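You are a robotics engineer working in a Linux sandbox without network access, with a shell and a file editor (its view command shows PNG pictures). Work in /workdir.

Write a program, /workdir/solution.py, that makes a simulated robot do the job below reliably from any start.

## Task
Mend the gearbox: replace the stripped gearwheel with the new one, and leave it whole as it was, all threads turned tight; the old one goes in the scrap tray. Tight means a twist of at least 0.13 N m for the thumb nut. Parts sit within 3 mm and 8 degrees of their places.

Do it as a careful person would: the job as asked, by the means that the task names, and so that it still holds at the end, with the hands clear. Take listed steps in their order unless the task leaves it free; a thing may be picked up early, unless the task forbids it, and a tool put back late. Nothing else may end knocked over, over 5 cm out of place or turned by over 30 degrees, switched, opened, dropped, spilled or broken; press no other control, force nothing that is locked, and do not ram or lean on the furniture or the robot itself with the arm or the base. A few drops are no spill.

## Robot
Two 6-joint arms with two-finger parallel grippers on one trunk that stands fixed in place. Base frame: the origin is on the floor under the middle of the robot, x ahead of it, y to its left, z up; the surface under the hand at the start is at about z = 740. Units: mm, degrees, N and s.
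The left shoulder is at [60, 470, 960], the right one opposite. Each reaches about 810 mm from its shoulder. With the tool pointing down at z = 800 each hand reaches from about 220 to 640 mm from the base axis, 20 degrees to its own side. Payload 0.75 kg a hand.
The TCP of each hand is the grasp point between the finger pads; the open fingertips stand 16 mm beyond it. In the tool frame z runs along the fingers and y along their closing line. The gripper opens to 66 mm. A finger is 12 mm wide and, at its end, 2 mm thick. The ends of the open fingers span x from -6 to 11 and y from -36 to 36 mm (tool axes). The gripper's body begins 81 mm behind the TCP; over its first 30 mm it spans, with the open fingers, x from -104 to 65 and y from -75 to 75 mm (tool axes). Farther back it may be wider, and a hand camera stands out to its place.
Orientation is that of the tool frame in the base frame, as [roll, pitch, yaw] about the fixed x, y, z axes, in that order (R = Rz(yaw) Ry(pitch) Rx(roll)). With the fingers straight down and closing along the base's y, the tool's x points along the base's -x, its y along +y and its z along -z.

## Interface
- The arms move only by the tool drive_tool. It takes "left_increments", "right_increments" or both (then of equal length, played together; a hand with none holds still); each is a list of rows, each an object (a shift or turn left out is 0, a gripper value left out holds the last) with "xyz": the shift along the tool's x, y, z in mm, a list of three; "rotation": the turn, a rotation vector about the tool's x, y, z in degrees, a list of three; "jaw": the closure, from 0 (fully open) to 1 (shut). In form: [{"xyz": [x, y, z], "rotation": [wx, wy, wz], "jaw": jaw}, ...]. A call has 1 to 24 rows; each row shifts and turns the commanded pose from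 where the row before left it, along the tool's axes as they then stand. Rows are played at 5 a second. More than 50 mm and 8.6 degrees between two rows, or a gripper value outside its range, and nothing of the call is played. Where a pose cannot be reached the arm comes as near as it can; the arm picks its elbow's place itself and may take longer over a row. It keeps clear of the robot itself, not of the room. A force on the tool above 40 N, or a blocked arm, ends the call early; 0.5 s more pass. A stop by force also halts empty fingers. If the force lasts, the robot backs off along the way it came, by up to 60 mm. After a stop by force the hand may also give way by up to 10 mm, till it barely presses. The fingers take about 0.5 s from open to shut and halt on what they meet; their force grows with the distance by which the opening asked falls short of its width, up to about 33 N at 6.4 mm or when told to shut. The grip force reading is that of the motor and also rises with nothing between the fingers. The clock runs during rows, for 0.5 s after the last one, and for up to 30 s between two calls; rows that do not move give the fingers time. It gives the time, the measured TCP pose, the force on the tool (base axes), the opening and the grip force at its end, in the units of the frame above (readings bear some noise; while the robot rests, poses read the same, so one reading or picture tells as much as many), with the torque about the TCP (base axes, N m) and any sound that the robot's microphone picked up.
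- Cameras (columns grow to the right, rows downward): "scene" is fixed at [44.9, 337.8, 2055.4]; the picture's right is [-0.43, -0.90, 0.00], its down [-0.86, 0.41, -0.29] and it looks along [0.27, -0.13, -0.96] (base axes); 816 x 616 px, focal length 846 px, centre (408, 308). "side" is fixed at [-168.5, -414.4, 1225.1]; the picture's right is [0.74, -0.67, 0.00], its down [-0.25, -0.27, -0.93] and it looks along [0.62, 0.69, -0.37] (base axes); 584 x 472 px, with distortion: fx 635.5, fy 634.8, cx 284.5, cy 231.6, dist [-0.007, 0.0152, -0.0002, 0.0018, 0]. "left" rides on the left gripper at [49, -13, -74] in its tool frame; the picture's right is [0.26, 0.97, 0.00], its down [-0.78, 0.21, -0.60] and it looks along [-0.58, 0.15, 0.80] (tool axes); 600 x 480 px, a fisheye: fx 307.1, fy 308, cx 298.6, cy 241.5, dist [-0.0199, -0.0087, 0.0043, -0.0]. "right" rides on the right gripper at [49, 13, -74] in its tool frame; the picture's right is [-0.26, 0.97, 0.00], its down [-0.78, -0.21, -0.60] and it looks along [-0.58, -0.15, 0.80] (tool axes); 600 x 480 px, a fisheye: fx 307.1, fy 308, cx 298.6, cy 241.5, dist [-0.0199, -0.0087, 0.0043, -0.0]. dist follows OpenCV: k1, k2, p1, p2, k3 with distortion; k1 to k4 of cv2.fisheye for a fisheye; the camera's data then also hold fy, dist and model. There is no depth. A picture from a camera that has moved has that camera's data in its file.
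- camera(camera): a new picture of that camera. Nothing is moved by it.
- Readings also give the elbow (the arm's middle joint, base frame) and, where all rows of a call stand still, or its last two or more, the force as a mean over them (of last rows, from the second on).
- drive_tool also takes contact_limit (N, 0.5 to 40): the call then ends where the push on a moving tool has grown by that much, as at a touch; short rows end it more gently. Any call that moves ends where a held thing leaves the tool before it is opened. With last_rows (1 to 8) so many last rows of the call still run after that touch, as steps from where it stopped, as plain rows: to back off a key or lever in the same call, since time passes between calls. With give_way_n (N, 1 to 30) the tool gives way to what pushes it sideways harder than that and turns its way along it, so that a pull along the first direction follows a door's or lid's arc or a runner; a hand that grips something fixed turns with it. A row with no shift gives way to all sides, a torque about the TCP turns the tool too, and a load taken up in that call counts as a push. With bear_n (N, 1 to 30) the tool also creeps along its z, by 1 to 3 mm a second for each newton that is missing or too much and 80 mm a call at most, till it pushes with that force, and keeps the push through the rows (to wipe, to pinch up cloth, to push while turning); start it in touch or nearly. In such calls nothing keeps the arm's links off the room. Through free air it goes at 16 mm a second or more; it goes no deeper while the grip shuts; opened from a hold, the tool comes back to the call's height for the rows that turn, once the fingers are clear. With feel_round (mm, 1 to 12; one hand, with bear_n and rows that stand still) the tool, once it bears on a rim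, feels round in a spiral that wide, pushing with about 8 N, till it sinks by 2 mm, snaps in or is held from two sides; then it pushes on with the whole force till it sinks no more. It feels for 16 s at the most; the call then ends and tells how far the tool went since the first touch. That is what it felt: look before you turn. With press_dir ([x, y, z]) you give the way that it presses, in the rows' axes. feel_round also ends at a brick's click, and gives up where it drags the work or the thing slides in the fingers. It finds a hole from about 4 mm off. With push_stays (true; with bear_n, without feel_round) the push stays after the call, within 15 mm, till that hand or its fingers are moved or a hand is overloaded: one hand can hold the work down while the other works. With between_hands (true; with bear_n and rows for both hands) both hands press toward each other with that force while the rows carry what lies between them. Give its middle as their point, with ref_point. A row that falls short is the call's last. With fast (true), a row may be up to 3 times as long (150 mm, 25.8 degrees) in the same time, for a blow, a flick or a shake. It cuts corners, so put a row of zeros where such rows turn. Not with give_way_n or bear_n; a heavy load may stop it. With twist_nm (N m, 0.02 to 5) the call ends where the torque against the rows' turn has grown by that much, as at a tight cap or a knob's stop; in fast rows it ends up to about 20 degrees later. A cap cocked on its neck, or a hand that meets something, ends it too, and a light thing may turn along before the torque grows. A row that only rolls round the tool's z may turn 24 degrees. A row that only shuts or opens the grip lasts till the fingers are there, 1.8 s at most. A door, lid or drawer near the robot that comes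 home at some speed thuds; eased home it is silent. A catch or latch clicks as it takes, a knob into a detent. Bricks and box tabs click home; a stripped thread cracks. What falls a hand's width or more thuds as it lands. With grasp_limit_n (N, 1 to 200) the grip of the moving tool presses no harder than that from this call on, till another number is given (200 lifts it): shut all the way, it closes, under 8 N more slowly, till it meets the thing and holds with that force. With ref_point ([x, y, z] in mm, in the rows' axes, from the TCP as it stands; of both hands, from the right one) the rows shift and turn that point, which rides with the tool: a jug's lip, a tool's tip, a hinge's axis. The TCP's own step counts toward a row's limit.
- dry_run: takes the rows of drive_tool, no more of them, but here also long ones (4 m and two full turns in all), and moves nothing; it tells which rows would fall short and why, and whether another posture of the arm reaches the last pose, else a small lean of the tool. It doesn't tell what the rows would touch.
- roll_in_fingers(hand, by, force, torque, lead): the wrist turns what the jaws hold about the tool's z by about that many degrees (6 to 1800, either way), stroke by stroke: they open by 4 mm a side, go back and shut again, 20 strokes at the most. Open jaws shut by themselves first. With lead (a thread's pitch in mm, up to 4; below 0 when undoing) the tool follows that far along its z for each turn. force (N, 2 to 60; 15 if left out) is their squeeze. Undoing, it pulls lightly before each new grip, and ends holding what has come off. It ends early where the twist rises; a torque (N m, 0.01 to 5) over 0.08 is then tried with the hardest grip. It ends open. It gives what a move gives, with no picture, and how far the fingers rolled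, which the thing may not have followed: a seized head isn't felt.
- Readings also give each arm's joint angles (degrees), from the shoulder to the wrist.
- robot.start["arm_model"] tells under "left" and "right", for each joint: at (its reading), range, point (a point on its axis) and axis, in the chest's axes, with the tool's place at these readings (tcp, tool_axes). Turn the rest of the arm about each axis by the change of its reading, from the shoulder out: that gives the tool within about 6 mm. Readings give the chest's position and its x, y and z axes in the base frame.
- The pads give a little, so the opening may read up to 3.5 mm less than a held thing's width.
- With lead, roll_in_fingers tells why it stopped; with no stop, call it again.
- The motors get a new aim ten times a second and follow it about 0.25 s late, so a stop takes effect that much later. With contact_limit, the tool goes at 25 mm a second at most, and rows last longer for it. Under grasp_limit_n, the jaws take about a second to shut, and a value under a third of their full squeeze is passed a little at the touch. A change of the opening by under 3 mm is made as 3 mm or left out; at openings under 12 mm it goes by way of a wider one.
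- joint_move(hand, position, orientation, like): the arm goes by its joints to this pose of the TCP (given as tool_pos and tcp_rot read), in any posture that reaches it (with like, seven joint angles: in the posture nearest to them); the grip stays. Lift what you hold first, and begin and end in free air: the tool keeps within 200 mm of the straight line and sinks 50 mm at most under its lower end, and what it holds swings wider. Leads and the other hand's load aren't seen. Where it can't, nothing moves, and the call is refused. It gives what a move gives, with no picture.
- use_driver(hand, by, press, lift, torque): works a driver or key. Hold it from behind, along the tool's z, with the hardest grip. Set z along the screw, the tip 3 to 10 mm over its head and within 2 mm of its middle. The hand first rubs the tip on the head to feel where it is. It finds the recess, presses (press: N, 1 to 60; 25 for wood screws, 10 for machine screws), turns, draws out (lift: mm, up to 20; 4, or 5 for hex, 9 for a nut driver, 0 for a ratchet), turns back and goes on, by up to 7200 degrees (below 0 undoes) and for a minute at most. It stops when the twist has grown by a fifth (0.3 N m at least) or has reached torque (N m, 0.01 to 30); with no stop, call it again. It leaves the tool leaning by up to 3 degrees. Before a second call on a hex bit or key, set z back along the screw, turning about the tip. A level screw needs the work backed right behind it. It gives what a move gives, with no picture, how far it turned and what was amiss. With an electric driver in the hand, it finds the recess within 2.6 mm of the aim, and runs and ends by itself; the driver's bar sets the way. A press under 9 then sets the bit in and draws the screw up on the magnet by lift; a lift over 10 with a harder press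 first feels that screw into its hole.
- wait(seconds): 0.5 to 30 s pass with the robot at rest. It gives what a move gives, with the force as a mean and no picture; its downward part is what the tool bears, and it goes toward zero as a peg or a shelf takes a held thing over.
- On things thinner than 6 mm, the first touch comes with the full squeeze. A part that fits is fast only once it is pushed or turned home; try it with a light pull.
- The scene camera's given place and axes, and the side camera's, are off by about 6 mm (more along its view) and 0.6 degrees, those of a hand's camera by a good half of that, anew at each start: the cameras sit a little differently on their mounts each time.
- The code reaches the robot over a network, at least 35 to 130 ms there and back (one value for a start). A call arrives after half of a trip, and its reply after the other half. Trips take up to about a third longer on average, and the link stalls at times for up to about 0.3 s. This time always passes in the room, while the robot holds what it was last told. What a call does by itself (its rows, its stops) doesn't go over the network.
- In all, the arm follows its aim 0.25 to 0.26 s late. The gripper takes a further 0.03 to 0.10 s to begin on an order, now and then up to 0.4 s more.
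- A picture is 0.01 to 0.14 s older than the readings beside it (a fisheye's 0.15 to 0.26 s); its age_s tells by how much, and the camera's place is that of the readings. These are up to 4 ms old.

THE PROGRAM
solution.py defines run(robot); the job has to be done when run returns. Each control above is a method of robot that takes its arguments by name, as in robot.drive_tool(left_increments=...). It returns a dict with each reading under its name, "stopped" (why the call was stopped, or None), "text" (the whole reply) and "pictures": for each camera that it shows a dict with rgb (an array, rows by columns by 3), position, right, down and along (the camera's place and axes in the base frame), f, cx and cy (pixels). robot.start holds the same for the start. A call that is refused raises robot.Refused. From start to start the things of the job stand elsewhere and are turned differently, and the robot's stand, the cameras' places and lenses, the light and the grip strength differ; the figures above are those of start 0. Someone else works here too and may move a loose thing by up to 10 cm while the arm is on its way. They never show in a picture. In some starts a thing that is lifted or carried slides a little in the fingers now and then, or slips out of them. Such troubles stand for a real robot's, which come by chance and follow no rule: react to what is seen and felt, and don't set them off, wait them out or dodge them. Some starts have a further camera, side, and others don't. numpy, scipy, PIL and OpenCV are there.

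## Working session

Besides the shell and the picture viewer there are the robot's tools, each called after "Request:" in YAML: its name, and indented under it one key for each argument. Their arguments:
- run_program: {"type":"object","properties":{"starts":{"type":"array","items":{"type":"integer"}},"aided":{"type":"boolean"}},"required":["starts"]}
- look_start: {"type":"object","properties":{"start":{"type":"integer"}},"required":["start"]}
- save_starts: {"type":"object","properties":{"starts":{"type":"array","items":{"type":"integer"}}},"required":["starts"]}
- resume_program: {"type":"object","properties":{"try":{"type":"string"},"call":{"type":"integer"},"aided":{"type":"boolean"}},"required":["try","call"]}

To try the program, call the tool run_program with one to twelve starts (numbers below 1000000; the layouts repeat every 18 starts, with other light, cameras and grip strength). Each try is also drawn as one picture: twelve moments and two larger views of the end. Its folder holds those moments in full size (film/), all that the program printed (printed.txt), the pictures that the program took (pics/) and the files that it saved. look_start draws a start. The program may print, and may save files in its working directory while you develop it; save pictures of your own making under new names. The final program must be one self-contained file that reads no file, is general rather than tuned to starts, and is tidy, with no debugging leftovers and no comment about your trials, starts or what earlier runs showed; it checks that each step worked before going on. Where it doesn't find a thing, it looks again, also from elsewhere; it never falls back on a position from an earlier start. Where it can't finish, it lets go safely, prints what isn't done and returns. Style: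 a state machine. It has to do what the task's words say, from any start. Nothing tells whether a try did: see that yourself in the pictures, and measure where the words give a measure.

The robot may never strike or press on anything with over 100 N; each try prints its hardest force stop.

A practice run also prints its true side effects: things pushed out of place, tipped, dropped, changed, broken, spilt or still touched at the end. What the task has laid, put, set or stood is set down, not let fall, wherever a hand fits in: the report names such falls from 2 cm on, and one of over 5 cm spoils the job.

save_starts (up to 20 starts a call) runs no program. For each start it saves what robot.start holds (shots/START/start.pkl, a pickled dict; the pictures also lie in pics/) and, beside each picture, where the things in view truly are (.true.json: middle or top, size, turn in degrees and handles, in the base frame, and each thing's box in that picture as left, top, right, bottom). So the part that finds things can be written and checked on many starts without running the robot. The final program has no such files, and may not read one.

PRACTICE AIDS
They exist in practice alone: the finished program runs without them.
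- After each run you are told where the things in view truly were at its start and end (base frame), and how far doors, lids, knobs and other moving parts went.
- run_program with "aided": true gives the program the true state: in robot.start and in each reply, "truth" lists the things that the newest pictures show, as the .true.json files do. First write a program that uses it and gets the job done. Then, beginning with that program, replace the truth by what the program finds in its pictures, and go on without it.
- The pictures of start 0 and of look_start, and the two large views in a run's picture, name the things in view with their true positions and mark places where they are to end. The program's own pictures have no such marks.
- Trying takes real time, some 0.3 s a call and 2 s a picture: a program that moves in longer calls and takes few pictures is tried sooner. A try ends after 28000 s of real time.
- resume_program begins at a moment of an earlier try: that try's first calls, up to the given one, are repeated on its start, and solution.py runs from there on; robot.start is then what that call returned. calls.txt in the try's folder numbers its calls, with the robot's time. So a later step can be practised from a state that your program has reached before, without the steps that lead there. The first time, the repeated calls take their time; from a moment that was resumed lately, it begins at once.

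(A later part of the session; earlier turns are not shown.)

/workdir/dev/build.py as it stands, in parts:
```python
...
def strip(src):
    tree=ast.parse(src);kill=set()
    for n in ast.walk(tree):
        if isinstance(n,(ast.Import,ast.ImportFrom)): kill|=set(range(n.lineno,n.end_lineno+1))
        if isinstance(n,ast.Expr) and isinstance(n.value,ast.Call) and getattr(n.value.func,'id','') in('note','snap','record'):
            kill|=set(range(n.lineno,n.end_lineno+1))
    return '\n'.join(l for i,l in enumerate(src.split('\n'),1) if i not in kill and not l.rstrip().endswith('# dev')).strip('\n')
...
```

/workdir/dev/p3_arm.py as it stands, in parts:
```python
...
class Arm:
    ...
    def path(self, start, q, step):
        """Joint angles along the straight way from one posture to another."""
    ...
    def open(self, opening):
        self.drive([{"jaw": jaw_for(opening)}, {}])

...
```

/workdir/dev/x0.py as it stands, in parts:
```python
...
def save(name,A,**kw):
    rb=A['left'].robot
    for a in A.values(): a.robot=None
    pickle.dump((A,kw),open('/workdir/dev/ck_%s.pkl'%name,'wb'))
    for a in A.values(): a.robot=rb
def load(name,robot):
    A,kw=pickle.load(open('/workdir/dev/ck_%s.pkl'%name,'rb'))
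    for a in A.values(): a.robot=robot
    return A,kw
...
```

View /tmp/a.png

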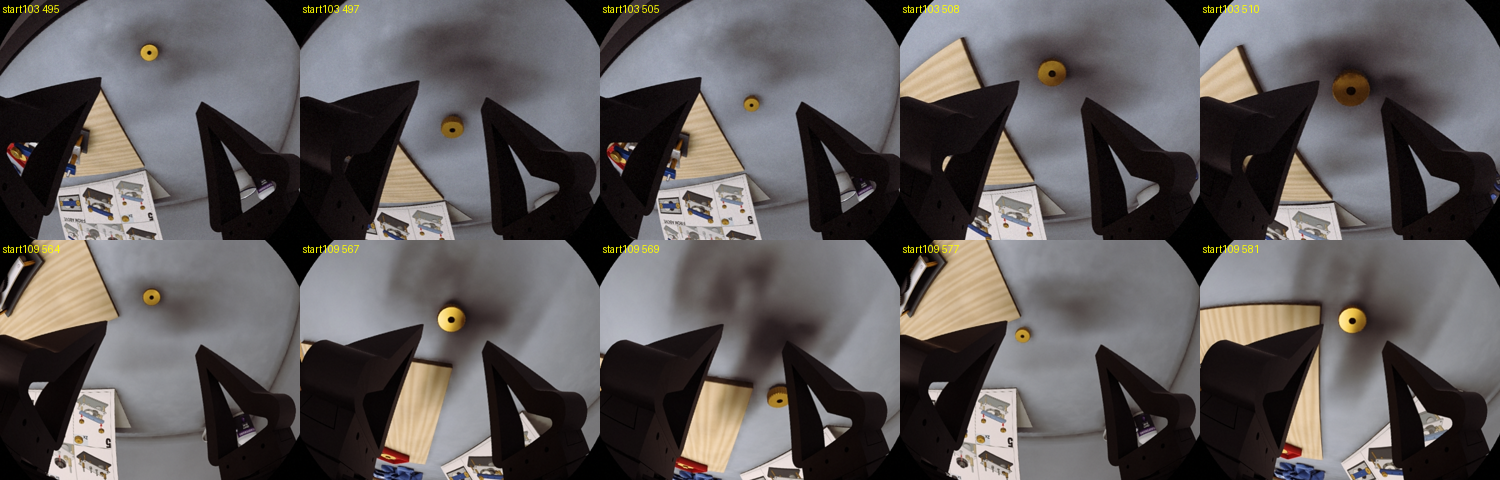

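Request:
run_program:
  starts: [115,116,117,118,119,120,121,122,123,124,125,126]

```text
start 115: the program ran to its end; ended at 937 s after 614 calls; force stops 0; side effects: none; picture: runs/053_start115/film.png
truly, at the start (base frame, mm): gearbox bed middle [347.0, 99.0, 799.0], turned -55.0 degrees; idler gear middle [337.0, 113.0, 809.0], turned -55.0 degrees; gearwheel middle [501.0, 230.0, 757.0], turned -21.0 degrees; bearing bar middle [347.0, 99.0, 831.0], turned -55.0 degrees; thumb nut middle [311.0, 149.0, 843.0], turned -55.0 degrees; thumb nut middle [383.0, 48.0, 843.0], turned -55.0 degrees; stripped gearwheel middle [357.0, 85.0, 817.0], turned -55.0 degrees; scrap top [341.0, -84.0, 753.0], turned 92.0 degrees; scrap tray middle [341.0, -84.0, 760.0], turned 92.0 degrees; gearbox work board middle [352.0, 70.0, 744.0], turned -101.0 degrees; gearbox leaflet middle [695.0, 15.0, 873.0], turned -96.0 degrees
truly, at the end (base frame, mm): gearbox bed middle [345.0, 102.0, 799.0], turned -60.0 degrees; idler gear middle [337.0, 116.0, 809.0], turned -60.0 degrees; gearwheel middle [353.0, 87.0, 817.0], turned 25.0 degrees; bearing bar middle [345.0, 101.0, 831.0], turned -60.0 degrees; thumb nut middle [314.0, 155.0, 843.0], turned -172.0 degrees; thumb nut middle [376.0, 48.0, 843.0], turned -46.0 degrees; stripped gearwheel middle [334.0, -73.0, 761.0], turned -65.0 degrees; scrap top [341.0, -84.0, 753.0], turned 92.0 degrees; blue club t-shirt middle [464.0, -465.0, 775.0], its own corners (two of the hem, then the upper outer ends) [[489.0, -525.0, 741.0], [441.0, -474.0, 741.0], [475.0, -359.0, 741.0], [503.0, -440.0, 741.0]], the middle of its top edge [486.0, -449.0, 817.0], 17% lying open; tape measure middle [650.0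, 554.0, 773.0], turned -115.0 degrees
The gearbox is mended, its nuts tightened to 0.22 and 0.25 N m; the stripped gearwheel is in the scrap tray.

start 116: the program ran to its end; ended at 1262 s after 852 calls; force stops 0; side effects: none; picture: runs/053_start116/film.png
truly, at the start (base frame, mm): gearbox bed middle [427.0, 67.0, 799.0], turned -89.0 degrees; idler gear middle [427.0, 84.0, 809.0], turned -89.0 degrees; gearwheel middle [412.0, 219.0, 757.0], turned -49.0 degrees; bearing bar middle [427.0, 67.0, 831.0], turned -89.0 degrees; thumb nut middle [426.0, 129.0, 843.0], turned -89.0 degrees; thumb nut middle [429.0, 5.0, 843.0], turned -89.0 degrees; stripped gearwheel middle [428.0, 50.0, 817.0], turned -89.0 degrees; scrap top [472.0, -92.0, 753.0], turned 166.0 degrees; gearbox work board middle [430.0, 41.0, 744.0], turned -92.0 degrees; scrap tray middle [472.0, -92.0, 760.0], turned 166.0 degrees; gearbox leaflet middle [722.0, 85.0, 873.0], turned -83.0 degrees
truly, at the end (base frame, mm): gearbox bed middle [423.0, 71.0, 799.0], turned -89.0 degrees; idler gear middle [423.0, 88.0, 809.0], turned -89.0 degrees; gearwheel middle [424.0, 54.0, 817.0], turned 152.0 degrees; bearing bar middle [423.0, 71.0, 831.0], turned -89.0 degrees; thumb nut middle [422.0, 133.0, 843.0], turned 44.0 degrees; thumb nut middle [425.0, 9.0, 843.0], turned 163.0 degrees; stripped gearwheel middle [473.0, -97.0, 761.0], turned -157.0 degrees; scrap top [472.0, -93.0, 753.0], turned 166.0 degrees; blue club t-shirt middle [514.0, -415.0, 775.0], its own corners (two of the hem, then the upper outer ends) [[539.0, -474.0, 741.0], [491.0, -424.0, 741.0], [525.0, -309.0, 741.0], [553.0, -390.0, 741.0]], the middle of its top edge [536.0,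 -399.0, 817.0], 17% lying open
While screwing the thumb nuts tight: the left thumb nut does not come down on the bar.
The gearbox is mended, its nuts tightened to 0.24 and 0.22 N m; the stripped gearwheel is in the scrap tray.

start 117: the program ran to its end; ended at 927 s after 566 calls; force stops 0; side effects: none; picture: runs/053_start117/film.png
truly, at the start (base frame, mm): gearbox bed middle [402.0, 69.0, 799.0], turned -81.0 degrees; idler gear middle [400.0, 86.0, 809.0], turned -81.0 degrees; gearwheel middle [550.0, 230.0, 757.0], turned 35.0 degrees; bearing bar middle [402.0, 69.0, 831.0], turned -81.0 degrees; thumb nut middle [393.0, 130.0, 843.0], turned -81.0 degrees; thumb nut middle [411.0, 8.0, 843.0], turned -81.0 degrees; stripped gearwheel middle [405.0, 52.0, 817.0], turned -81.0 degrees; scrap top [457.0, -85.0, 753.0], turned -96.0 degrees; scrap tray middle [457.0, -85.0, 760.0], turned -96.0 degrees; gearbox work board middle [434.0, 87.0, 744.0], turned -96.0 degrees; blue club t-shirt middle [514.0, -415.0, 775.0], its own corners (two of the hem, then the upper outer ends) [[539.0, -474.0, 741.0], [491.0, -424.0, 741.0], [525.0, -309.0, 741.0], [553.0, -390.0, 741.0]], the middle of its top edge [536.0, -399.0, 817.0], 17% lying open; gearbox leaflet middle [724.0, 117.0, 873.0], turned -82.0 degrees
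truly, at the end (base frame, mm): gearbox bed middle [401.0, 71.0, 799.0], turned -82.0 degrees; idler gear middle [399.0, 88.0, 809.0], turned -82.0 degrees; gearwheel middle [404.0, 54.0, 817.0], turned 65.0 degrees; bearing bar middle [401.0, 71.0, 831.0], turned -82.0 degrees; thumb nut middle [392.0, 132.0, 843.0], turned 152.0 degrees; thumb nut middle [410.0, 10.0, 843.0], turned 173.0 degrees; stripped gearwheel middle [455.0, -85.0, 761.0], turned -117.0 degrees; scrap top [457.0, -85.0, 753.0], turned -96.0 degrees; blue club t-shirt middle [514.0, -415.0, 775.0], its own corners (two of the hem, then the upper outer ends) [[539.0, -474.0, 741.0], [491.0, -424.0, 741.0], [525.0, -309.0, 741.0], [553.0, -390.0, 741.0]], the middle of its top edge [536.0, -399.0, 817.0], 17% lying open
The gearbox is mended, its nuts tightened to 0.23 and 0.21 N m; the stripped gearwheel is in the scrap tray.

start 118: the program ran to its end; ended at 1040 s after 648 calls; force stops 0; side effects: none; picture: runs/053_start118/film.png
truly, at the start (base frame, mm): gearbox bed middle [412.0, 80.0, 799.0], turned -68.0 degrees; idler gear middle [406.0, 96.0, 809.0], turned -68.0 degrees; gearwheel middle [543.0, 60.0, 757.0], turned -173.0 degrees; bearing bar middle [412.0, 80.0, 831.0], turned -68.0 degrees; thumb nut middle [389.0, 138.0, 843.0], turned -68.0 degrees; thumb nut middle [435.0, 23.0, 843.0], turned -68.0 degrees; stripped gearwheel middle [419.0, 65.0, 817.0], turned -68.0 degrees; scrap top [448.0, -94.0, 753.0], turned 33.0 degrees; scrap tray middle [448.0, -94.0, 760.0], turned 33.0 degrees; gearbox work board middle [431.0, 47.0, 744.0], turned -95.0 degrees; blue club t-shirt middle [514.0, -415.0, 775.0], its own corners (two of the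 hem, then the upper outer ends) [[538.0, -475.0, 741.0], [491.0, -424.0, 741.0], [525.0, -309.0, 741.0], [553.0, -390.0, 741.0]], the middle of its top edge [536.0, -399.0, 817.0], 17% lying open
truly, at the end (base frame, mm): gearbox bed middle [411.0, 85.0, 799.0], turned -68.0 degrees; idler gear middle [405.0, 101.0, 809.0], turned -68.0 degrees; gearwheel middle [417.0, 69.0, 817.0], turned -167.0 degrees; bearing bar middle [411.0, 85.0, 831.0], turned -69.0 degrees; thumb nut middle [388.0, 143.0, 843.0], turned -118.0 degrees; thumb nut middle [434.0, 27.0, 843.0], turned 176.0 degrees; stripped gearwheel middle [450.0, -96.0, 761.0], turned -121.0 degrees; scrap top [452.0, -98.0, 753.0], turned 33.0 degrees; blue club t-shirt middle [514.0, -415.0, 775.0], its own corners (two of the hem, then the upper outer ends) [[538.0, -475.0, 741.0], [491.0, -424.0, 741.0], [525.0, -309.0, 741.0], [553.0, -390.0, 741.0]], the middle of its top edge [536.0, -399.0, 817.0], 17% lying open
While fitting the bearing bar: the left arm was stopped: stopped in row 4 (left hand): the held thing left the tool; the commanded pose is now the measured one.
The gearbox is mended, its nuts tightened to 0.22 and 0.25 N m; the stripped gearwheel is in the scrap tray.

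start 119: the program ran to its end; ended at 974 s after 608 calls; force stops 0; side effects: none; picture: runs/053_start119/film.png
truly, at the start (base frame, mm): gearbox bed middle [407.0, 74.0, 799.0], turned -104.0 degrees; idler gear middle [411.0, 91.0, 809.0], turned -104.0 degrees; gearwheel middle [510.0, 122.0, 757.0], turned -79.0 degrees; bearing bar middle [406.0, 74.0, 831.0], turned -104.0 degrees; thumb nut middle [422.0, 134.0, 843.0], turned -104.0 degrees; thumb nut middle [391.0, 14.0, 843.0], turned -104.0 degrees; stripped gearwheel middle [402.0, 58.0, 817.0], turned -104.0 degrees; scrap top [459.0, -111.0, 753.0], turned -93.0 degrees; scrap tray middle [459.0, -111.0, 760.0], turned -93.0 degrees; gearbox work board middle [428.0, 59.0, 744.0], turned -93.0 degrees; blue club t-shirt middle [514.0, -415.0, 775.0], its own corners (two of the hem, then the upper outer ends) [[538.0, -475.0, 741.0], [491.0, -424.0, 741.0], [525.0, -309.0, 741.0], [553.0, -390.0, 741.0]], the middle of its top edge [536.0, -399.0, 817.0], 17% lying open
truly, at the end (base frame, mm): gearbox bed middle [400.0, 74.0, 799.0], turned -104.0 degrees; idler gear middle [404.0, 90.0, 809.0], turned -104.0 degrees; gearwheel middle [396.0, 57.0, 817.0], turned 23.0 degrees; bearing bar middle [400.0, 74.0, 831.0], turned -104.0 degrees; thumb nut middle [415.0, 134.0, 843.0], turned 64.0 degrees; thumb nut middle [385.0, 14.0, 843.0], turned 129.0 degrees; stripped gearwheel middle [458.0, -109.0, 761.0], turned -122.0 degrees; scrap top [459.0, -111.0, 753.0], turned -93.0 degrees; blue club t-shirt middle [514.0, -415.0, 775.0], its own corners (two of the hem, then the upper outer ends) [[538.0, -475.0, 741.0], [491.0, -424.0, 741.0], [525.0, -309.0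, 741.0], [553.0, -390.0, 741.0]], the middle of its top edge [536.0, -399.0, 817.0], 17% lying open
While fitting the new gearwheel: the new gearwheel is not where it was.
The gearbox is mended, its nuts tightened to 0.24 and 0.23 N m; the stripped gearwheel is in the scrap tray.

start 120: the program ran to its end; ended at 937 s after 594 calls; force stops 0; side effects: none; picture: runs/053_start120/film.png
truly, at the start (base frame, mm): gearbox bed middle [384.0, 77.0, 799.0], turned -83.0 degrees; idler gear middle [382.0, 94.0, 809.0], turned -83.0 degrees; gearwheel middle [411.0, 267.0, 757.0], turned 91.0 degrees; bearing bar middle [384.0, 77.0, 831.0], turned -83.0 degrees; thumb nut middle [377.0, 139.0, 843.0], turned -83.0 degrees; thumb nut middle [392.0, 15.0, 843.0], turned -83.0 degrees; stripped gearwheel middle [386.0, 60.0, 817.0], turned -83.0 degrees; scrap top [398.0, -131.0, 753.0], turned -100.0 degrees; scrap tray middle [398.0, -131.0, 760.0], turned -100.0 degrees; gearbox work board middle [389.0, 42.0, 744.0], turned -100.0 degrees; gearbox leaflet middle [671.0, 192.0, 873.0], turned -90.0 degrees
truly, at the end (base frame, mm): gearbox bed middle [384.0, 80.0, 799.0], turned -83.0 degrees; idler gear middle [382.0, 97.0, 809.0], turned -84.0 degrees; gearwheel middle [386.0, 63.0, 817.0], turned 42.0 degrees; bearing bar middle [384.0, 80.0, 831.0], turned -83.0 degrees; thumb nut middle [377.0, 142.0, 843.0], turned 104.0 degrees; thumb nut middle [391.0, 19.0, 843.0], turned -74.0 degrees; stripped gearwheel middle [399.0, -130.0, 761.0], turned -115.0 degrees; scrap top [400.0, -132.0, 753.0], turned -100.0 degrees; blue club t-shirt middle [464.0, -415.0, 775.0], its own corners (two of the hem, then the upper outer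 ends) [[488.0, -475.0, 741.0], [441.0, -424.0, 741.0], [475.0, -309.0, 741.0], [503.0, -390.0, 741.0]], the middle of its top edge [486.0, -399.0, 817.0], 17% lying open; scrap tray middle [400.0, -132.0, 760.0], turned -100.0 degrees; tape measure middle [650.0, 604.0, 773.0], turned -115.0 degrees
The gearbox is mended, its nuts tightened to 0.21 and 0.23 N m; the stripped gearwheel is in the scrap tray.

start 121: the program ran to its end; ended at 1003 s after 626 calls; force stops 0; side effects: none; picture: runs/053_start121/film.png
truly, at the start (base frame, mm): gearbox bed middle [386.0, -8.0, 799.0], turned -121.0 degrees; idler gear middle [395.0, 7.0, 809.0], turned -121.0 degrees; gearwheel middle [422.0, 205.0, 757.0], turned 141.0 degrees; bearing bar middle [386.0, -8.0, 831.0], turned -121.0 degrees; thumb nut middle [418.0, 46.0, 843.0], turned -121.0 degrees; thumb nut middle [354.0, -61.0, 843.0], turned -121.0 degrees; stripped gearwheel middle [377.0, -22.0, 817.0], turned -121.0 degrees; scrap top [395.0, -168.0, 753.0], turned 6.0 degrees; scrap tray middle [395.0, -168.0, 760.0], turned 6.0 degrees; gearbox work board middle [421.0, -19.0, 744.0], turned -91.0 degrees; blue club t-shirt middle [464.0, -465.0, 775.0], its own corners (two of the hem, then the upper outer ends) [[488.0, -525.0, 741.0], [441.0, -474.0, 741.0], [475.0, -359.0, 741.0], [503.0, -440.0, 741.0]], the middle of its top edge [486.0, -449.0, 817.0], 17% lying open; gearbox leaflet middle [684.0, 8.0, 873.0], turned -83.0 degrees
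truly, at the end (base frame, mm): gearbox bed middle [384.0, 1.0, 799.0], turned -121.0 degrees; idler gear middle [393.0, 15.0, 809.0], turned -121.0 degrees; gearwheel middle [376.0, -14.0, 817.0], turned 49.0 degrees; bearing bar middle [385.0, 1.0, 831.0], turned -121.0 degrees; thumb nut middle [416.0, 54.0, 843.0], turned 113.0 degrees; thumb nut middle [353.0, -53.0, 843.0], turned 96.0 degrees; stripped gearwheel middle [396.0, -164.0, 761.0], turned -139.0 degrees; scrap top [397.0, -166.0, 753.0], turned 6.0 degrees; blue club t-shirt middle [464.0, -465.0, 775.0], its own corners (two of the hem, then the upper outer ends) [[488.0, -525.0, 741.0], [441.0, -474.0, 741.0], [475.0, -359.0, 741.0], [503.0, -440.0, 741.0]], the middle of its top edge [486.0, -449.0, 817.0], 17% lying open; scrap tray middle [397.0, -166.0, 760.0], turned 6.0 degrees; tape measure middle [650.0, 554.0, 773.0], turned -115.0 degrees
While fitting the bearing bar: the bearing bar sticks above its seat.
The gearbox is mended, its nuts tightened to 0.23 and 0.26 N m; the stripped gearwheel is in the scrap tray.

start 122: the program ran to its end; ended at 993 s after 637 calls; force stops 0; side effects: none; picture: runs/053_start122/film.png
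truly, at the start (base frame, mm): gearbox bed middle [368.0, 118.0, 799.0], turned -82.0 degrees; idler gear middle [366.0, 135.0, 809.0], turned -82.0 degrees; gearwheel middle [478.0, 288.0, 757.0], turned 34.0 degrees; bearing bar middle [368.0, 118.0, 831.0], turned -82.0 degrees; thumb nut middle [360.0, 180.0, 843.0], turned -82.0 degrees; thumb nut middle [376.0, 57.0, 843.0], turned -82.0 degrees; stripped gearwheel middle [370.0, 102.0, 817.0], turned -82.0 degrees; scrap top [500.0, -20.0, 753.0], turned -113.0 degrees; gearbox work board middle [416.0, 57.0, 744.0], turned -88.0 degrees; scrap tray middle [500.0, -20.0, 760.0], turned -113.0 degrees
truly, at the end (base frame, mm): gearbox bed middle [356.0, 117.0, 799.0], turned -78.0 degrees; idler gear middle [352.0, 133.0, 809.0], turned -78.0 degrees; gearwheel middle [359.0, 100.0, 817.0], turned 136.0 degrees; bearing bar middle [356.0, 117.0, 831.0], turned -78.0 degrees; thumb nut middle [343.0, 177.0, 843.0], turned -83.0 degrees; thumb nut middle [369.0, 56.0, 843.0], turned 126.0 degrees; stripped gearwheel middle [491.0, -35.0, 761.0], turned -164.0 degrees; scrap top [497.0, -31.0, 753.0], turned -111.0 degrees; blue club t-shirt middle [564.0, -465.0, 775.0], its own corners (two of the hem, then the upper outer ends) [[589.0, -524.0, 741.0], [541.0, -474.0, 741.0], [575.0, -359.0, 741.0], [603.0, -440.0, 741.0]], the middle of its top edge [586.0, -449.0, 817.0], 17% lying open
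The gearbox is mended, its nuts tightened to 0.22 and 0.22 N m; the stripped gearwheel is in the scrap tray.

start 123: the program ran to its end; ended at 1012 s after 616 calls; force stops 0; side effects: none; picture: runs/053_start123/film.png
truly, at the start (base frame, mm): gearbox bed middle [348.0, 40.0, 799.0], turned -87.0 degrees; idler gear middle [347.0, 57.0, 809.0], turned -87.0 degrees; gearwheel middle [456.0, 52.0, 757.0], turned -11.0 degrees; bearing bar middle [348.0, 40.0, 831.0], turned -87.0 degrees; thumb nut middle [345.0, 102.0, 843.0], turned -87.0 degrees; thumb nut middle [351.0, -22.0, 843.0], turned -87.0 degrees; stripped gearwheel middle [349.0, 23.0, 817.0], turned -87.0 degrees; scrap top [373.0, -165.0, 753.0], turned -99.0 degrees; scrap tray middle [373.0, -165.0, 760.0], turned -99.0 degrees; gearbox work board middle [360.0, 7.0, 744.0], turned -99.0 degrees; gearbox leaflet middle [666.0, 25.0, 873.0], turned -99.0 degrees
truly, at the end (base frame, mm): gearbox bed middle [348.0, 41.0, 799.0], turned -87.0 degrees; idler gear middle [348.0, 58.0, 809.0], turned -87.0 degrees; gearwheel middle [350.0, 24.0, 817.0], turned 93.0 degrees; bearing bar middle [349.0, 41.0, 831.0], turned -87.0 degrees; thumb nut middle [345.0, 103.0, 843.0], turned -174.0 degrees; thumb nut middle [352.0, -21.0, 843.0], turned -146.0 degrees; stripped gearwheel middle [377.0, -164.0, 761.0], turned -102.0 degrees; scrap top [375.0, -167.0, 753.0], turned -99.0 degrees; blue club t-shirt middle [464.0, -465.0, 775.0], its own corners (two of the hem, then the upper outer ends) [[488.0, -525.0, 741.0], [441.0, -474.0, 741.0], [475.0, -359.0, 741.0], [503.0, -440.0, 741.0]], the middle of its top edge [486.0, -449.0, 817.0], 17% lying open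; scrap tray middle [375.0, -167.0, 760.0], turned -99.0 degrees; tape measure middle [650.0, 554.0, 773.0], turned -115.0 degrees
The gearbox is mended, its nuts tightened to 0.23 and 0.25 N m; the stripped gearwheel is in the scrap tray.

start 124: the program ran to its end; ended at 929 s after 567 calls; force stops 0; side effects: none; picture: runs/053_start124/film.png
truly, at the start (base frame, mm): gearbox bed middle [355.0, 87.0, 799.0], turned -70.0 degrees; idler gear middle [349.0, 103.0, 809.0], turned -70.0 degrees; gearwheel middle [410.0, 245.0, 757.0], turned 40.0 degrees; bearing bar middle [355.0, 87.0, 831.0], turned -70.0 degrees; thumb nut middle [334.0, 146.0, 843.0], turned -70.0 degrees; thumb nut middle [376.0, 29.0, 843.0], turned -70.0 degrees; stripped gearwheel middle [361.0, 71.0, 817.0], turned -70.0 degrees; scrap top [349.0, -108.0, 753.0], turned -14.0 degrees; scrap tray middle [349.0, -108.0, 760.0], turned -14.0 degrees; gearbox work board middle [325.0, 53.0, 744.0], turned -87.0 degrees; gearbox leaflet middle [662.0, 47.0, 873.0], turned -85.0 degrees; blue club t-shirt middle [464.0, -415.0, 775.0], its own corners (two of the hem, then the upper outer ends) [[488.0, -475.0, 741.0], [441.0, -424.0, 741.0], [475.0, -309.0, 741.0], [503.0, -390.0, 741.0]], the middle of its top edge [486.0, -399.0, 817.0], 17% lying open
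truly, at the end (base frame, mm): gearbox bed middle [349.0, 91.0, 799.0], turned -75.0 degrees; idler gear middle [345.0, 107.0, 809.0], turned -75.0 degrees; gearwheel middle [353.0, 74.0, 817.0], turned 151.0 degrees; bearing bar middle [349.0, 91.0, 831.0], turned -75.0 degrees; thumb nut middle [333.0, 151.0, 843.0], turned -172.0 degrees; thumb nut middle [365.0, 31.0, 843.0], turned -130.0 degrees; stripped gearwheel middle [341.0, -95.0, 761.0], turned -52.0 degrees; scrap top [349.0, -108.0, 753.0], turned -14.0 degrees; blue club t-shirt middle [464.0, -415.0, 775.0], its own corners (two of the hem, then the upper outer ends) [[488.0, -475.0, 741.0], [441.0, -424.0, 741.0], [475.0, -309.0, 741.0], [503.0, -390.0, 741.0]], the middle of its top edge [486.0, -399.0, 817.0], 17% lying open; scrap tray middle [349.0, -108.0, 760.0], turned -14.0 degrees; tape measure middle [650.0, 604.0, 773.0], turned -115.0 degrees
The gearbox is mended, its nuts tightened to 0.24 and 0.26 N m; the stripped gearwheel is in the scrap tray.

start 125: the program ran to its end; ended at 867 s after 533 calls; force stops 0; side effects: none; picture: runs/053_start125/film.png
truly, at the start (base frame, mm): gearbox bed middle [326.0, 200.0, 799.0], turned -86.0 degrees; idler gear middle [325.0, 217.0, 809.0], turned -86.0 degrees; gearwheel middle [436.0, 254.0, 757.0], turned -82.0 degrees; bearing bar middle [326.0, 200.0, 831.0], turned -86.0 degrees; thumb nut middle [322.0, 262.0, 843.0], turned -86.0 degrees; thumb nut middle [330.0, 138.0, 843.0], turned -86.0 degrees; stripped gearwheel middle [327.0, 183.0, 817.0], turned -86.0 degrees; scrap top [457.0, -46.0, 753.0], turned -12.0 degrees; gearbox work board middle [395.0, 67.0, 744.0], turned -88.0 degrees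; scrap tray middle [457.0, -46.0, 760.0], turned -12.0 degrees; gearbox leaflet middle [684.0, 144.0, 873.0], turned -101.0 degrees
truly, at the end (base frame, mm): gearbox bed middle [321.0, 202.0, 799.0], turned -87.0 degrees; idler gear middle [321.0, 219.0, 809.0], turned -87.0 degrees; gearwheel middle [322.0, 185.0, 817.0], turned -83.0 degrees; bearing bar middle [321.0, 202.0, 831.0], turned -87.0 degrees; thumb nut middle [318.0, 264.0, 843.0], turned 1.0 degrees; thumb nut middle [325.0, 140.0, 843.0], turned 158.0 degrees; stripped gearwheel middle [448.0, -36.0, 761.0], turned -63.0 degrees; scrap top [457.0, -46.0, 753.0], turned -12.0 degrees; blue club t-shirt middle [464.0, -465.0, 775.0], its own corners (two of the hem, then the upper outer ends) [[488.0, -525.0, 741.0], [441.0, -474.0, 741.0], [475.0, -359.0, 741.0], [503.0, -440.0, 741.0]], the middle of its top edge [486.0, -449.0, 817.0], 17% lying open; tape measure middle [650.0, 554.0, 773.0], turned -115.0 degrees
While fitting the bearing bar: the left arm was stopped: stopped in row 7 (left hand): the held thing left the tool; the commanded pose is now the measured one.
The gearbox is mended, its nuts tightened to 0.22 and 0.22 N m; the stripped gearwheel is in the scrap tray.

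start 126: the program ran to its end; ended at 877 s after 547 calls; force stops 0; side effects: none; picture: runs/053_start126/film.png
truly, at the start (base frame, mm): gearbox bed middle [357.0, 122.0, 799.0], turned -65.0 degrees; idler gear middle [350.0, 137.0, 809.0], turned -65.0 degrees; gearwheel middle [414.0, 327.0, 757.0], turned 135.0 degrees; bearing bar middle [357.0, 122.0, 831.0], turned -65.0 degrees; thumb nut middle [330.0, 178.0, 843.0], turned -65.0 degrees; thumb nut middle [383.0, 66.0, 843.0], turned -65.0 degrees; stripped gearwheel middle [364.0, 106.0, 817.0], turned -65.0 degrees; scrap top [445.0, -42.0, 753.0], turned 149.0 degrees; scrap tray middle [445.0, -42.0, 760.0], turned 149.0 degrees; gearbox work board middle [388.0, 107.0, 744.0], turned -81.0 degrees; gearbox leaflet middle [704.0, 207.0, 873.0], turned -97.0 degrees
truly, at the end (base frame, mm): gearbox bed middle [351.0, 124.0, 799.0], turned -66.0 degrees; idler gear middle [344.0, 139.0, 809.0], turned -66.0 degrees; gearwheel middle [358.0, 109.0, 817.0], turned 165.0 degrees; bearing bar middle [351.0, 124.0, 831.0], turned -66.0 degrees; thumb nut middle [325.0, 180.0, 843.0], turned -131.0 degrees; thumb nut middle [376.0, 68.0, 843.0], turned -49.0 degrees; stripped gearwheel middle [440.0, -33.0, 761.0], turned -66.0 degrees; scrap top [445.0, -42.0, 753.0], turned 149.0 degrees; blue club t-shirt middle [514.0, -415.0, 775.0], its own corners (two of the hem, then the upper outer ends) [[538.0, -475.0, 741.0], [491.0, -424.0, 741.0], [525.0, -309.0, 741.0], [553.0, -390.0, 741.0]], the middle of its top edge [536.0, -399.0, 817.0], 17% lying open; gearbox work board middle [388.0, 107.0, 744.0], turned -81.0 degrees
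The gearbox is mended, its nuts tightened to 0.22 and 0.23 N m; the stripped gearwheel is in the scrap tray.
```

```bash
cd /workdir; python - <<'E'
import glob,os,json
r='053_start116'
out=[]
for f in sorted(glob.glob('/workdir/runs/%s/pics/*_left.json'%r)):
    j=json.load(open(f));p=j['position']
    n=int(os.path.basename(f)[:3])
    if n>480: out.append('%d:(%.0f,%.0f,%.1f)'%(n,*p))
print(' '.join(out))
E
awk '$1>520' runs/053_start116/calls.txt | awk '{printf "%s:%s:%s ", $1,$2,substr($4,1,1)}' | cut -c1-5000
```

```text
498:(401,-13,929.2) 523:(357,77,931.4) 536:(392,332,981.7) 538:(390,331,888.9) 540:(390,331,856.7) 544:(391,331,851.8) 546:(389,332,865.6) 549:(370,167,978.6) 552:(370,168,952.1) 555:(370,166,943.5) 557:(369,167,938.6) 561:(370,166,977.3) 563:(350,114,1012.6) 567:(457,110,957.9) 569:(456,110,932.4) 575:(456,110,936.8) 583:(456,110,939.6) 590:(457,109,937.4) 597:(456,109,937.2) 608:(457,109,936.3) 615:(457,108,937.3) 650:(456,110,931.4) 682:(456,110,931.7) 719:(455,111,930.0) 754:(455,111,930.9) 787:(455,111,931.0) 825:(350,116,1014.2) 829:(455,112,952.4) 831:(454,113,928.3) 858:(404,194,931.9) 879:(405,195,933.2) 888:(350,114,1012.7) 890:(372,167,971.0) 892:(328,62,972.0) 894:(351,114,1011.3) 896:(397,138,973.2) 898:(398,138,935.8) 910:(383,97,1013.9)
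521:851.3:d 522:852.7:d 523:856.7:d 524:856.7:c 525:858.6:d 526:860.4:d 527:864.5:d 528:865.3:d 529:866.7:d 530:870.7:d 531:870.7:c 532:872.6:d 533:874.3:d 534:878.5:d 535:879.3:d 536:880.8:d 537:884.8:d 538:884.9:c 539:887.1:d 540:888.8:d 541:893.0:d 542:893.8:d 543:894.9:d 544:898.9:d 545:899.0:c 546:901.1:d 547:902.5:d 548:904.1:d 549:905.7:d 550:907.4:d 551:911.6:d 552:912.4:d 553:914.4:d 554:918.4:d 555:918.4:c 556:920.2:d 557:921.8:d 558:926.0:d 559:926.7:d 560:927.9:d 561:931.9:d 562:931.9:c 563:934.1:d 564:935.5:d 565:936.7:d 566:937.6:d 567:938.6:d 568:939.6:d 569:940.5:d 570:941.5:d 571:942.5:d 572:943.4:d 573:944.4:d 574:945.4:d 575:946.3:d 576:947.3:d 577:948.3:d 578:949.2:d 579:950.2:d 580:951.2:d 581:952.2:d 582:953.1:d 583:954.1:d 584:955.1:d 585:956.1:d 586:957.1:d 587:958.1:d 588:959.0:d 589:960.0:d 590:961.0:d 591:961.9:d 592:962.9:d 593:963.7:d 594:964.8:d 595:968.8:d 596:968.9:c 597:970.4:d 598:971.3:d 599:972.3:d 600:973.3:d 601:974.2:d 602:975.2:d 603:976.2:d 604:977.1:d 605:978.1:d 606:979.1:d 607:980.0:d 608:981.0:d 609:982.0:d 610:982.9:d 611:983.9:d 612:984.9:d 613:985.9:d 614:986.8:d 615:987.8:d 616:988.8:d 617:989.7:d 618:990.7:d 619:991.7:d 620:992.6:d 621:993.6:d 622:994.6:d 623:995.5:d 624:996.5:d 625:997.3:d 626:998.4:d 627:1002.4:d 628:1002.5:c 629:1004.3:d 630:1005.7:d 631:1007.2:d 632:1008.6:d 633:1009.8:d 634:1010.8:d 635:1011.7:d 636:1012.7:d 637:1013.6:d 638:1014.6:d 639:1015.6:d 640:1016.5:d 641:1017.5:d 642:1018.5:d 643:1019.5:d 644:1020.4:d 645:1021.4:d 646:1022.4:d 647:1023.3:d 648:1024.3:d 649:1025.2:d 650:1026.2:d 651:1027.2:d 652:1028.2:d 653:1029.1:d 654:1030.1:d 655:1031.0:d 656:1032.0:d 657:1033.0:d 658:1033.9:d 659:1034.9:d 660:1035.9:d 661:1036.7:d 662:1037.6:d 663:1041.6:d 664:1041.6:c 665:1043.4:d 666:1045.0:d 667:1046.2:d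 668:1047.1:d 669:1048.1:d 670:1049.0:d 671:1050.0:d 672:1051.0:d 673:1051.9:d 674:1052.9:d 675:1053.9:d 676:1054.8:d 677:1055.8:d 678:1056.8:d 679:1057.7:d 680:1058.7:d 681:1059.7:d 682:1060.6:d 683:1061.6:d 684:1062.6:d 685:1063.5:d 686:1064.5:d 687:1065.5:d 688:1066.4:d 689:1067.4:d 690:1068.4:d 691:1069.3:d 692:1070.3:d 693:1071.3:d 694:1072.2:d 695:1073.0:d 696:1074.2:d 697:1078.2:d 698:1078.2:c 699:1080.0:d 700:1081.2:d 701:1082.1:d 702:1083.1:d 703:1084.0:d 704:1085.0:d 705:1086.1:d 706:1087.1:d 707:1088.0:d 708:1089.0:d 709:1090.0:d 710:1091.0:d 711:1091.9:d 712:1092.9:d 713:1093.9:d 714:1094.8:d 715:1095.8:d 716:1096.8:d 717:1097.7:d 718:1098.7:d 719:1099.7:d 720:1100.6:d 721:1101.6:d 722:1102.6:d 723:1103.5:d 724:1104.5:d 725:1105.5:d 726:1106.4:d 727:1107.4:d 728:1108.2:d 729:1109.7:d 730:1113.7:d 731:1113.8:c 732:1115.3:d 733:1116.5:d 734:1117.5:d 735:1118.4:d 736:1119.4:d 737:1120.4:d 738:1121.3:d 739:1122.3:d 740:1123.3:d 741:1124.2:d 742:1125.2:d 743:1126.2:d 744:1127.1:d 745:1128.1:d 746:1129.0:d 747:1130.0:d 748:1131.0:d 749:1132.0:d 750:1132.9:d 751:1133.9:d 752:1134.8:d 753:1135.8:d 754:1136.8:d 755:1137.7:d 756:1138.7:d 757:1139.7:d 758:1140.6:d 759:1141.6:d 760:1142.6:d 761:1143.3:d 762:1144.9:d 763:1147.5:d 764:1148.3:d 765:1149.3:d 766:1154.7:d 767:1155.6:d 768:1155.7:c 769:1161.6:d 770:1163.1:d 771:1164.5:d 772:1164.6:c 773:1166.9:d 774:1167.0:c 775:1168.4:d 776:1169.4:d 777:1170.4:d 778:1171.3:d 779:1172.3:d 780:1173.3:d 781:1174.2:d 782:1175.2:d 783:1176.2:d 784:1177.2:d 785:1178.1:d 786:1179.1:d 787:1180.0:d 788:1181.0:d 789:1182.0:d 790:1183.0:d 791:1183.9:d 792:1184.9:d 793:1185.8:d 794:1186.8:d 795:1187.8:d 796:1188.8:d 797:1189.5:d 798:1191.5:d 799:1192.7:d 800:1192.8:c 801:1194.2:d 802:1195.2:d 803:1196.1:d 804:1197.1:d 805:1198.1:d 806:1199.0:d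 807:1200.0:d 808:1201.0:d 809:1202.0:d 810:1202.9:d 811:1203.9:d 812:1204.8:d 813:1205.8:d 814:1206.8:d 815:1207.7:d 816:1208.7:d 817:1209.7:d 818:1210.5:d 819:1211.6:d 820:1213.0:d 821:1213.0:c 822:1214.9:d 823:1216.1:d 824:1217.0:d 825:1218.0:d 826:1218.8:d 827:1219.9:d 828:1221.9:d 829:1224.7:d 830:1224.7:c 831:1227.4:d 832:1227.4:c 833:1230.2:d 834:1230.2:c 835:1232.4:d 836:1232.5:c 837:1236.3:d 838:1236.4:c 839:1238.4:d 840:1238.4:c 841:1240.6:d 842:1241.8:d 843:1244.0:d 844:1247.0:d 845:1248.7:d 846:1249.5:d 847:1250.9:d 848:1252.8:d 849:1254.2:d 850:1257.1:d 851:1257.1:c 852:1261.9:d 
```

```bash
cd /workdir; python - <<'E'
from PIL import Image,ImageDraw
d='053_start116'
ns=[561,567,569,575,583,590,597,608,615,650,682,719,754,787,829,831,858,879]
W=Image.new('RGB',(1500,750))
for i,n in enumerate(ns):
    im=Image.open(f'runs/{d}/pics/{n:03d}_left.png').crop((175,40,425,290));ImageDraw.Draw(im).text((3,3),f'{n}',fill=(255,255,0));W.paste(im,(250*(i%6),250*(i//6)))
W.save('/tmp/a.png')
E
```

```text
(no output)
```

View /tmp/a.png

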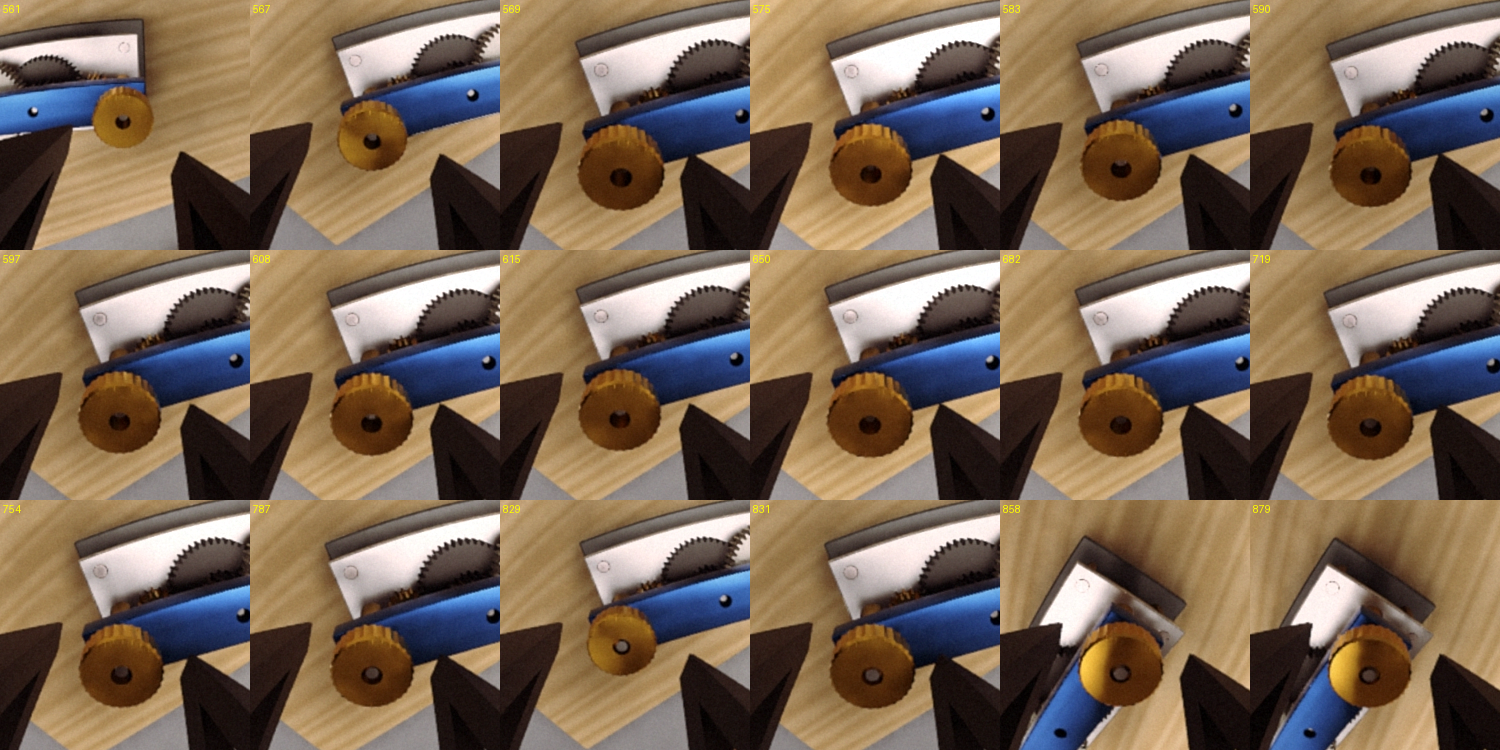

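```bash
cd /workdir; python - <<'E'
import glob,os,json
for r in ('053_start118','053_start125','053_start121'):
    out=[]
    for f in sorted(glob.glob('/workdir/runs/%s/pics/*_left.json'%r)):
        j=json.load(open(f));p=j['position']
        n=int(os.path.basename(f)[:3])
        if 230<n<440: out.append('%d:(%.0f,%.0f,%.0f)'%(n,*p))
    print(r,' '.join(out))
    print([l.strip() for l in open('/workdir/runs/%s/calls.txt'%r) if 'joint_move' in l])
E
grep -n "calibrate" -A3 dev/p8_states.py | head -20; grep -h -i "mount\|calib" runs/04[58]*/log.txt | grep -v -i "mounted" | head -8
```

```text
053_start118 231:(420,9,933) 237:(402,-12,947) 241:(420,405,970) 243:(445,234,971) 246:(444,329,862) 255:(328,122,1010) 257:(355,138,969) 259:(358,139,934) 264:(359,139,950) 268:(314,301,970) 271:(312,426,866) 317:(451,413,977) 319:(449,411,888) 321:(449,410,849) 325:(449,411,842) 327:(449,410,857) 331:(351,120,968) 333:(346,119,925) 342:(350,122,916) 344:(350,122,897) 348:(350,123,932) 352:(312,427,978) 354:(311,427,886) 356:(312,428,848) 362:(312,428,842) 371:(310,429,977) 375:(322,492,891) 379:(313,430,883) 381:(313,431,849) 385:(312,431,842) 387:(312,432,856) 390:(384,139,968) 392:(383,140,943) 400:(359,140,934) 402:(358,140,915) 406:(357,141,951) 409:(442,344,975) 411:(442,330,888) 413:(442,332,851) 417:(443,332,843) 420:(442,332,856) 423:(352,78,968) 425:(350,77,946) 429:(353,77,941) 432:(352,78,945) 436:(354,76,942) 439:(354,77,949)
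['1 0.8 s joint_move', '9 9.8 s joint_move', '321 553.9 s joint_move']
053_start125 234:(288,228,1015) 237:(310,232,957) 239:(311,231,921) 244:(309,231,938) 248:(381,42,995) 250:(402,17,868) 259:(381,44,995) 261:(397,271,990) 264:(417,299,900) 266:(417,302,862) 271:(417,300,855) 273:(416,300,871) 276:(309,231,973) 278:(311,234,932) 284:(309,231,924) 287:(308,231,903) 291:(308,232,937) 294:(315,447,983) 296:(319,448,889) 298:(319,448,852) 311:(318,445,981) 314:(324,512,890) 318:(318,446,888) 321:(320,447,852) 325:(321,446,846) 327:(318,446,861) 330:(341,249,973) 332:(342,251,946) 338:(318,251,939) 341:(318,250,919) 345:(318,250,955) 348:(394,366,982) 351:(436,412,890) 353:(436,412,854) 357:(434,412,846) 359:(435,411,861) 363:(314,186,976) 365:(317,185,954) 368:(318,186,944) 370:(318,187,940) 374:(316,188,974) 376:(289,230,1016) 380:(368,104,960) 383:(366,103,935) 389:(365,103,935) 395:(365,103,935) 404:(364,103,933) 410:(363,103,934) 418:(363,103,931) 424:(362,102,931)
['1 0.8 s joint_move', '9 8.7 s joint_move', '264 452.6 s joint_move']
053_start121 231:(335,88,1011) 233:(390,107,970) 235:(390,107,933) 240:(391,107,950) 244:(335,293,973) 247:(336,430,865) 292:(374,224,986) 294:(372,208,898) 296:(370,206,858) 300:(372,207,853) 303:(373,207,867) 306:(372,94,971) 308:(373,94,929) 316:(373,94,920) 318:(373,94,901) 323:(373,93,937) 326:(337,431,978) 328:(338,430,889) 330:(340,428,849) 336:(340,430,844) 338:(340,429,859) 342:(414,90,972) 344:(412,93,951) 355:(391,106,943) 358:(411,92,951) 370:(391,106,939) 372:(390,106,924) 378:(334,91,1014) 379:(334,91,1014) 382:(409,94,972) 384:(409,95,948) 388:(390,108,939) 390:(390,107,918) 394:(391,107,954) 397:(359,328,977) 399:(364,328,889) 401:(360,330,852) 407:(362,329,846) 409:(361,330,860) 412:(352,56,975) 414:(354,56,949) 418:(355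,53,940) 420:(354,55,935) 424:(353,56,972) 426:(338,87,1014) 431:(373,-37,966) 433:(370,-36,936)
['1 0.8 s joint_move', '9 9.7 s joint_move']
58:            arm.calibrate()
59-        return State.SURVEY
60-
61-    def survey(self):
mount left 1.00 [-0.41  3.03 -2.51  0.09 -0.13 -0.08]
mount right 0.98 [-0.1  -1.11 -3.65 -0.02 -0.04 -0.23]
mount left 1.00 [ 0.59  0.03  1.9   0.09 -0.01  0.04]
mount right 0.96 [-3.18  1.2   5.53 -0.19 -0.19  0.1 ]
mount left 1.00 [ 1.45  2.25  1.07 -0.37  0.    0.09]
mount right 0.98 [ 2.88 -2.21 -4.9  -0.09  0.02  0.01]
mount left 1.00 [ 2.11 -0.88 -0.47 -0.19 -0.07 -0.04]
mount right 0.95 [-4.89 -2.34  9.67  0.19 -0.26 -0.2 ]
```

```bash
cd /workdir; python - <<'E'
from PIL import Image,ImageDraw
L=[('053_start118',[356,362,371,375,381]),('053_start125',[296,298,311,314,321]),('053_start121',[355,358,370,372,379])]
W=Image.new('RGB',(1500,720))
for r,(d,ns) in enumerate(L):
    for i,n in enumerate(ns):
        im=Image.open(f'runs/{d}/pics/{n:03d}_left.png').resize((300,240));ImageDraw.Draw(im).text((3,3),f'{d[4:]} {n}',fill=(255,255,0));W.paste(im,(300*i,240*r))
W.save('/tmp/a.png')
E
for s in left right; do grep -h "^mount $s" runs/*/log.txt | awk '{print $3}' | sort -n | awk '{a[NR]=$1} END{print NR, a[1],a[2],a[3],a[4],a[5], a[int(NR/2)]}'; done; grep -n "def calibrate" -A14 dev/p3_arm.py
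```

```text
168 0.99 0.99 0.99 0.99 0.99 1.00
168 0.90 0.90 0.91 0.91 0.91 0.97
275:    def calibrate(self):
276-        """Measures how the camera sits on its mount, by the fingers at two openings."""
277-        views = []
278-        for opening in (30, FULL_OPENING):
279-            self.open(opening)
280-            self.drive([{}, {}])
281-            views.append((Picture(self.robot.camera(camera=self.side)["pictures"][self.side]), self.opening))
282-        self.mount, score = fit_mount(views, designed_mount(self.side))
283-        note("mount", self.side, score, gap(designed_mount(self.side), self.mount))
284-        return score
```

View /tmp/a.png

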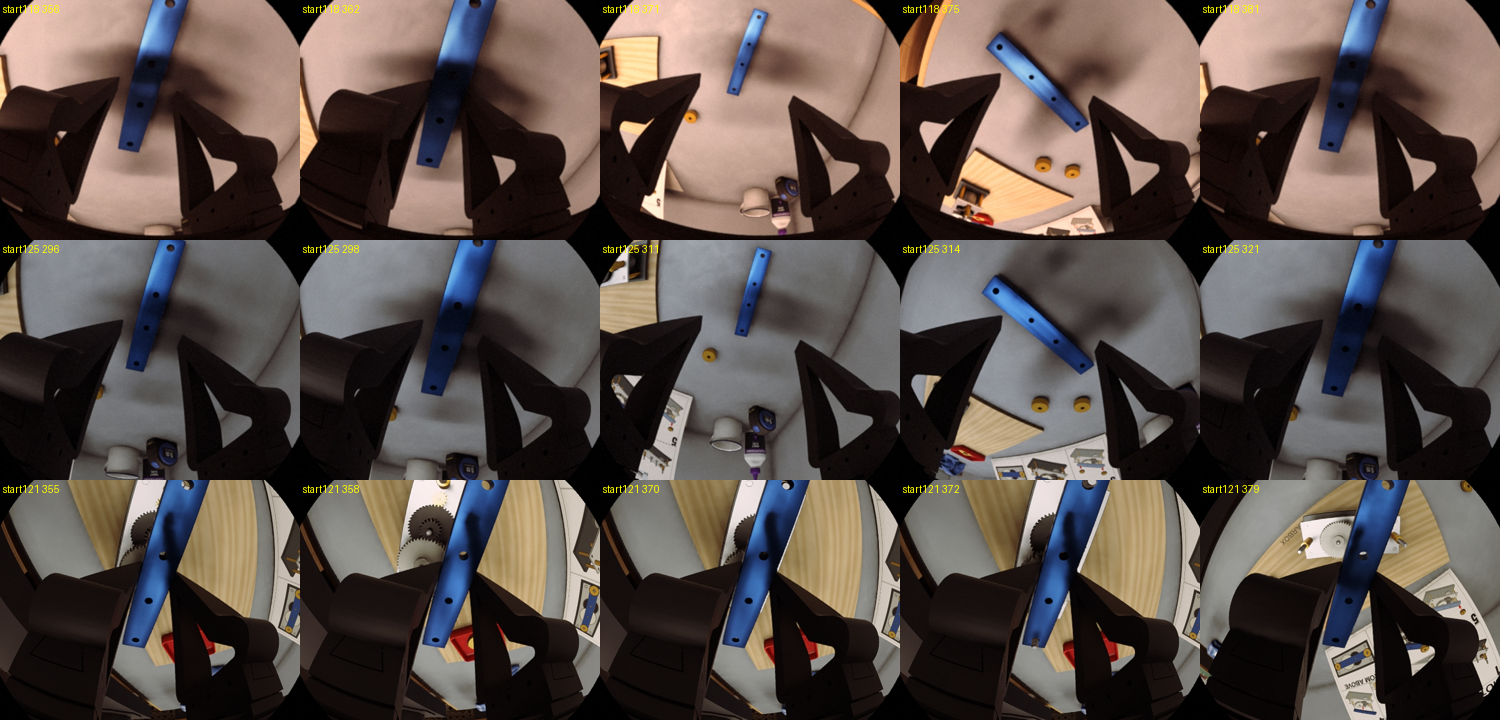

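```bash
cd /workdir/dev; cat ed.py; grep -n "Refused\|LinAlg" p*.py dev.py; sed -n 28,52p p8_states.py
```

```text
def sub(f,*pairs):
    s=open('/workdir/dev/'+f).read()
    for a,b in zip(pairs[::2],pairs[1::2]):
        assert s.count(a)==1,(f,s.count(a),a)
        s=s.replace(a,b)
    open('/workdir/dev/'+f,'w').write(s)
def between(f,a,b,new):
    s=open('/workdir/dev/'+f).read();assert s.count(a)==1,(a,s.count(a));i=s.index(a);j=s.index(b,i+1) if b else len(s)
    open('/workdir/dev/'+f,'w').write(s[:i]+new+s[j:])
p8_states.py:45:            except (Trouble, self.robot.Refused, np.linalg.LinAlgError) as trouble:
p8_states.py:208:            with suppress(Trouble, self.robot.Refused):
p8_states.py:212:            with suppress(Trouble, self.robot.Refused):
dev.py:4:    def __init__(s,r,n=0): s.r=r;s.n=n;s.start=r.start;s.Refused=r.Refused;s.clock=0
class Job(Cell):
    """The state machine. Each state returns the next one; after a Trouble it is entered again, by way of RECOVER."""

    def __init__(self, robot):
        super().__init__(robot)
        self.state = self.step = State.GET_READY
        self.troubles = Counter()
        self.home = None
        self.twists = {}

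    def run(self):
        while self.state is not State.DONE:
            if self.state not in (State.RECOVER, State.FETCH, State.GIVE_UP):
                self.step = self.state
            self.checkpoint()  # dev
            try:
                self.state = getattr(self, self.state.name.lower())()
            except (Trouble, self.robot.Refused, np.linalg.LinAlgError) as trouble:
                print(f"While {self.state.value}: {trouble}.")
                note("TROUBLE", trouble)
                self.troubles[self.step] += 1
                self.step = getattr(trouble, "go_back", None) or self.step
                self.state = State.RECOVER if max(self.troubles.values()) < TRIES else State.GIVE_UP

    # ---- states
```

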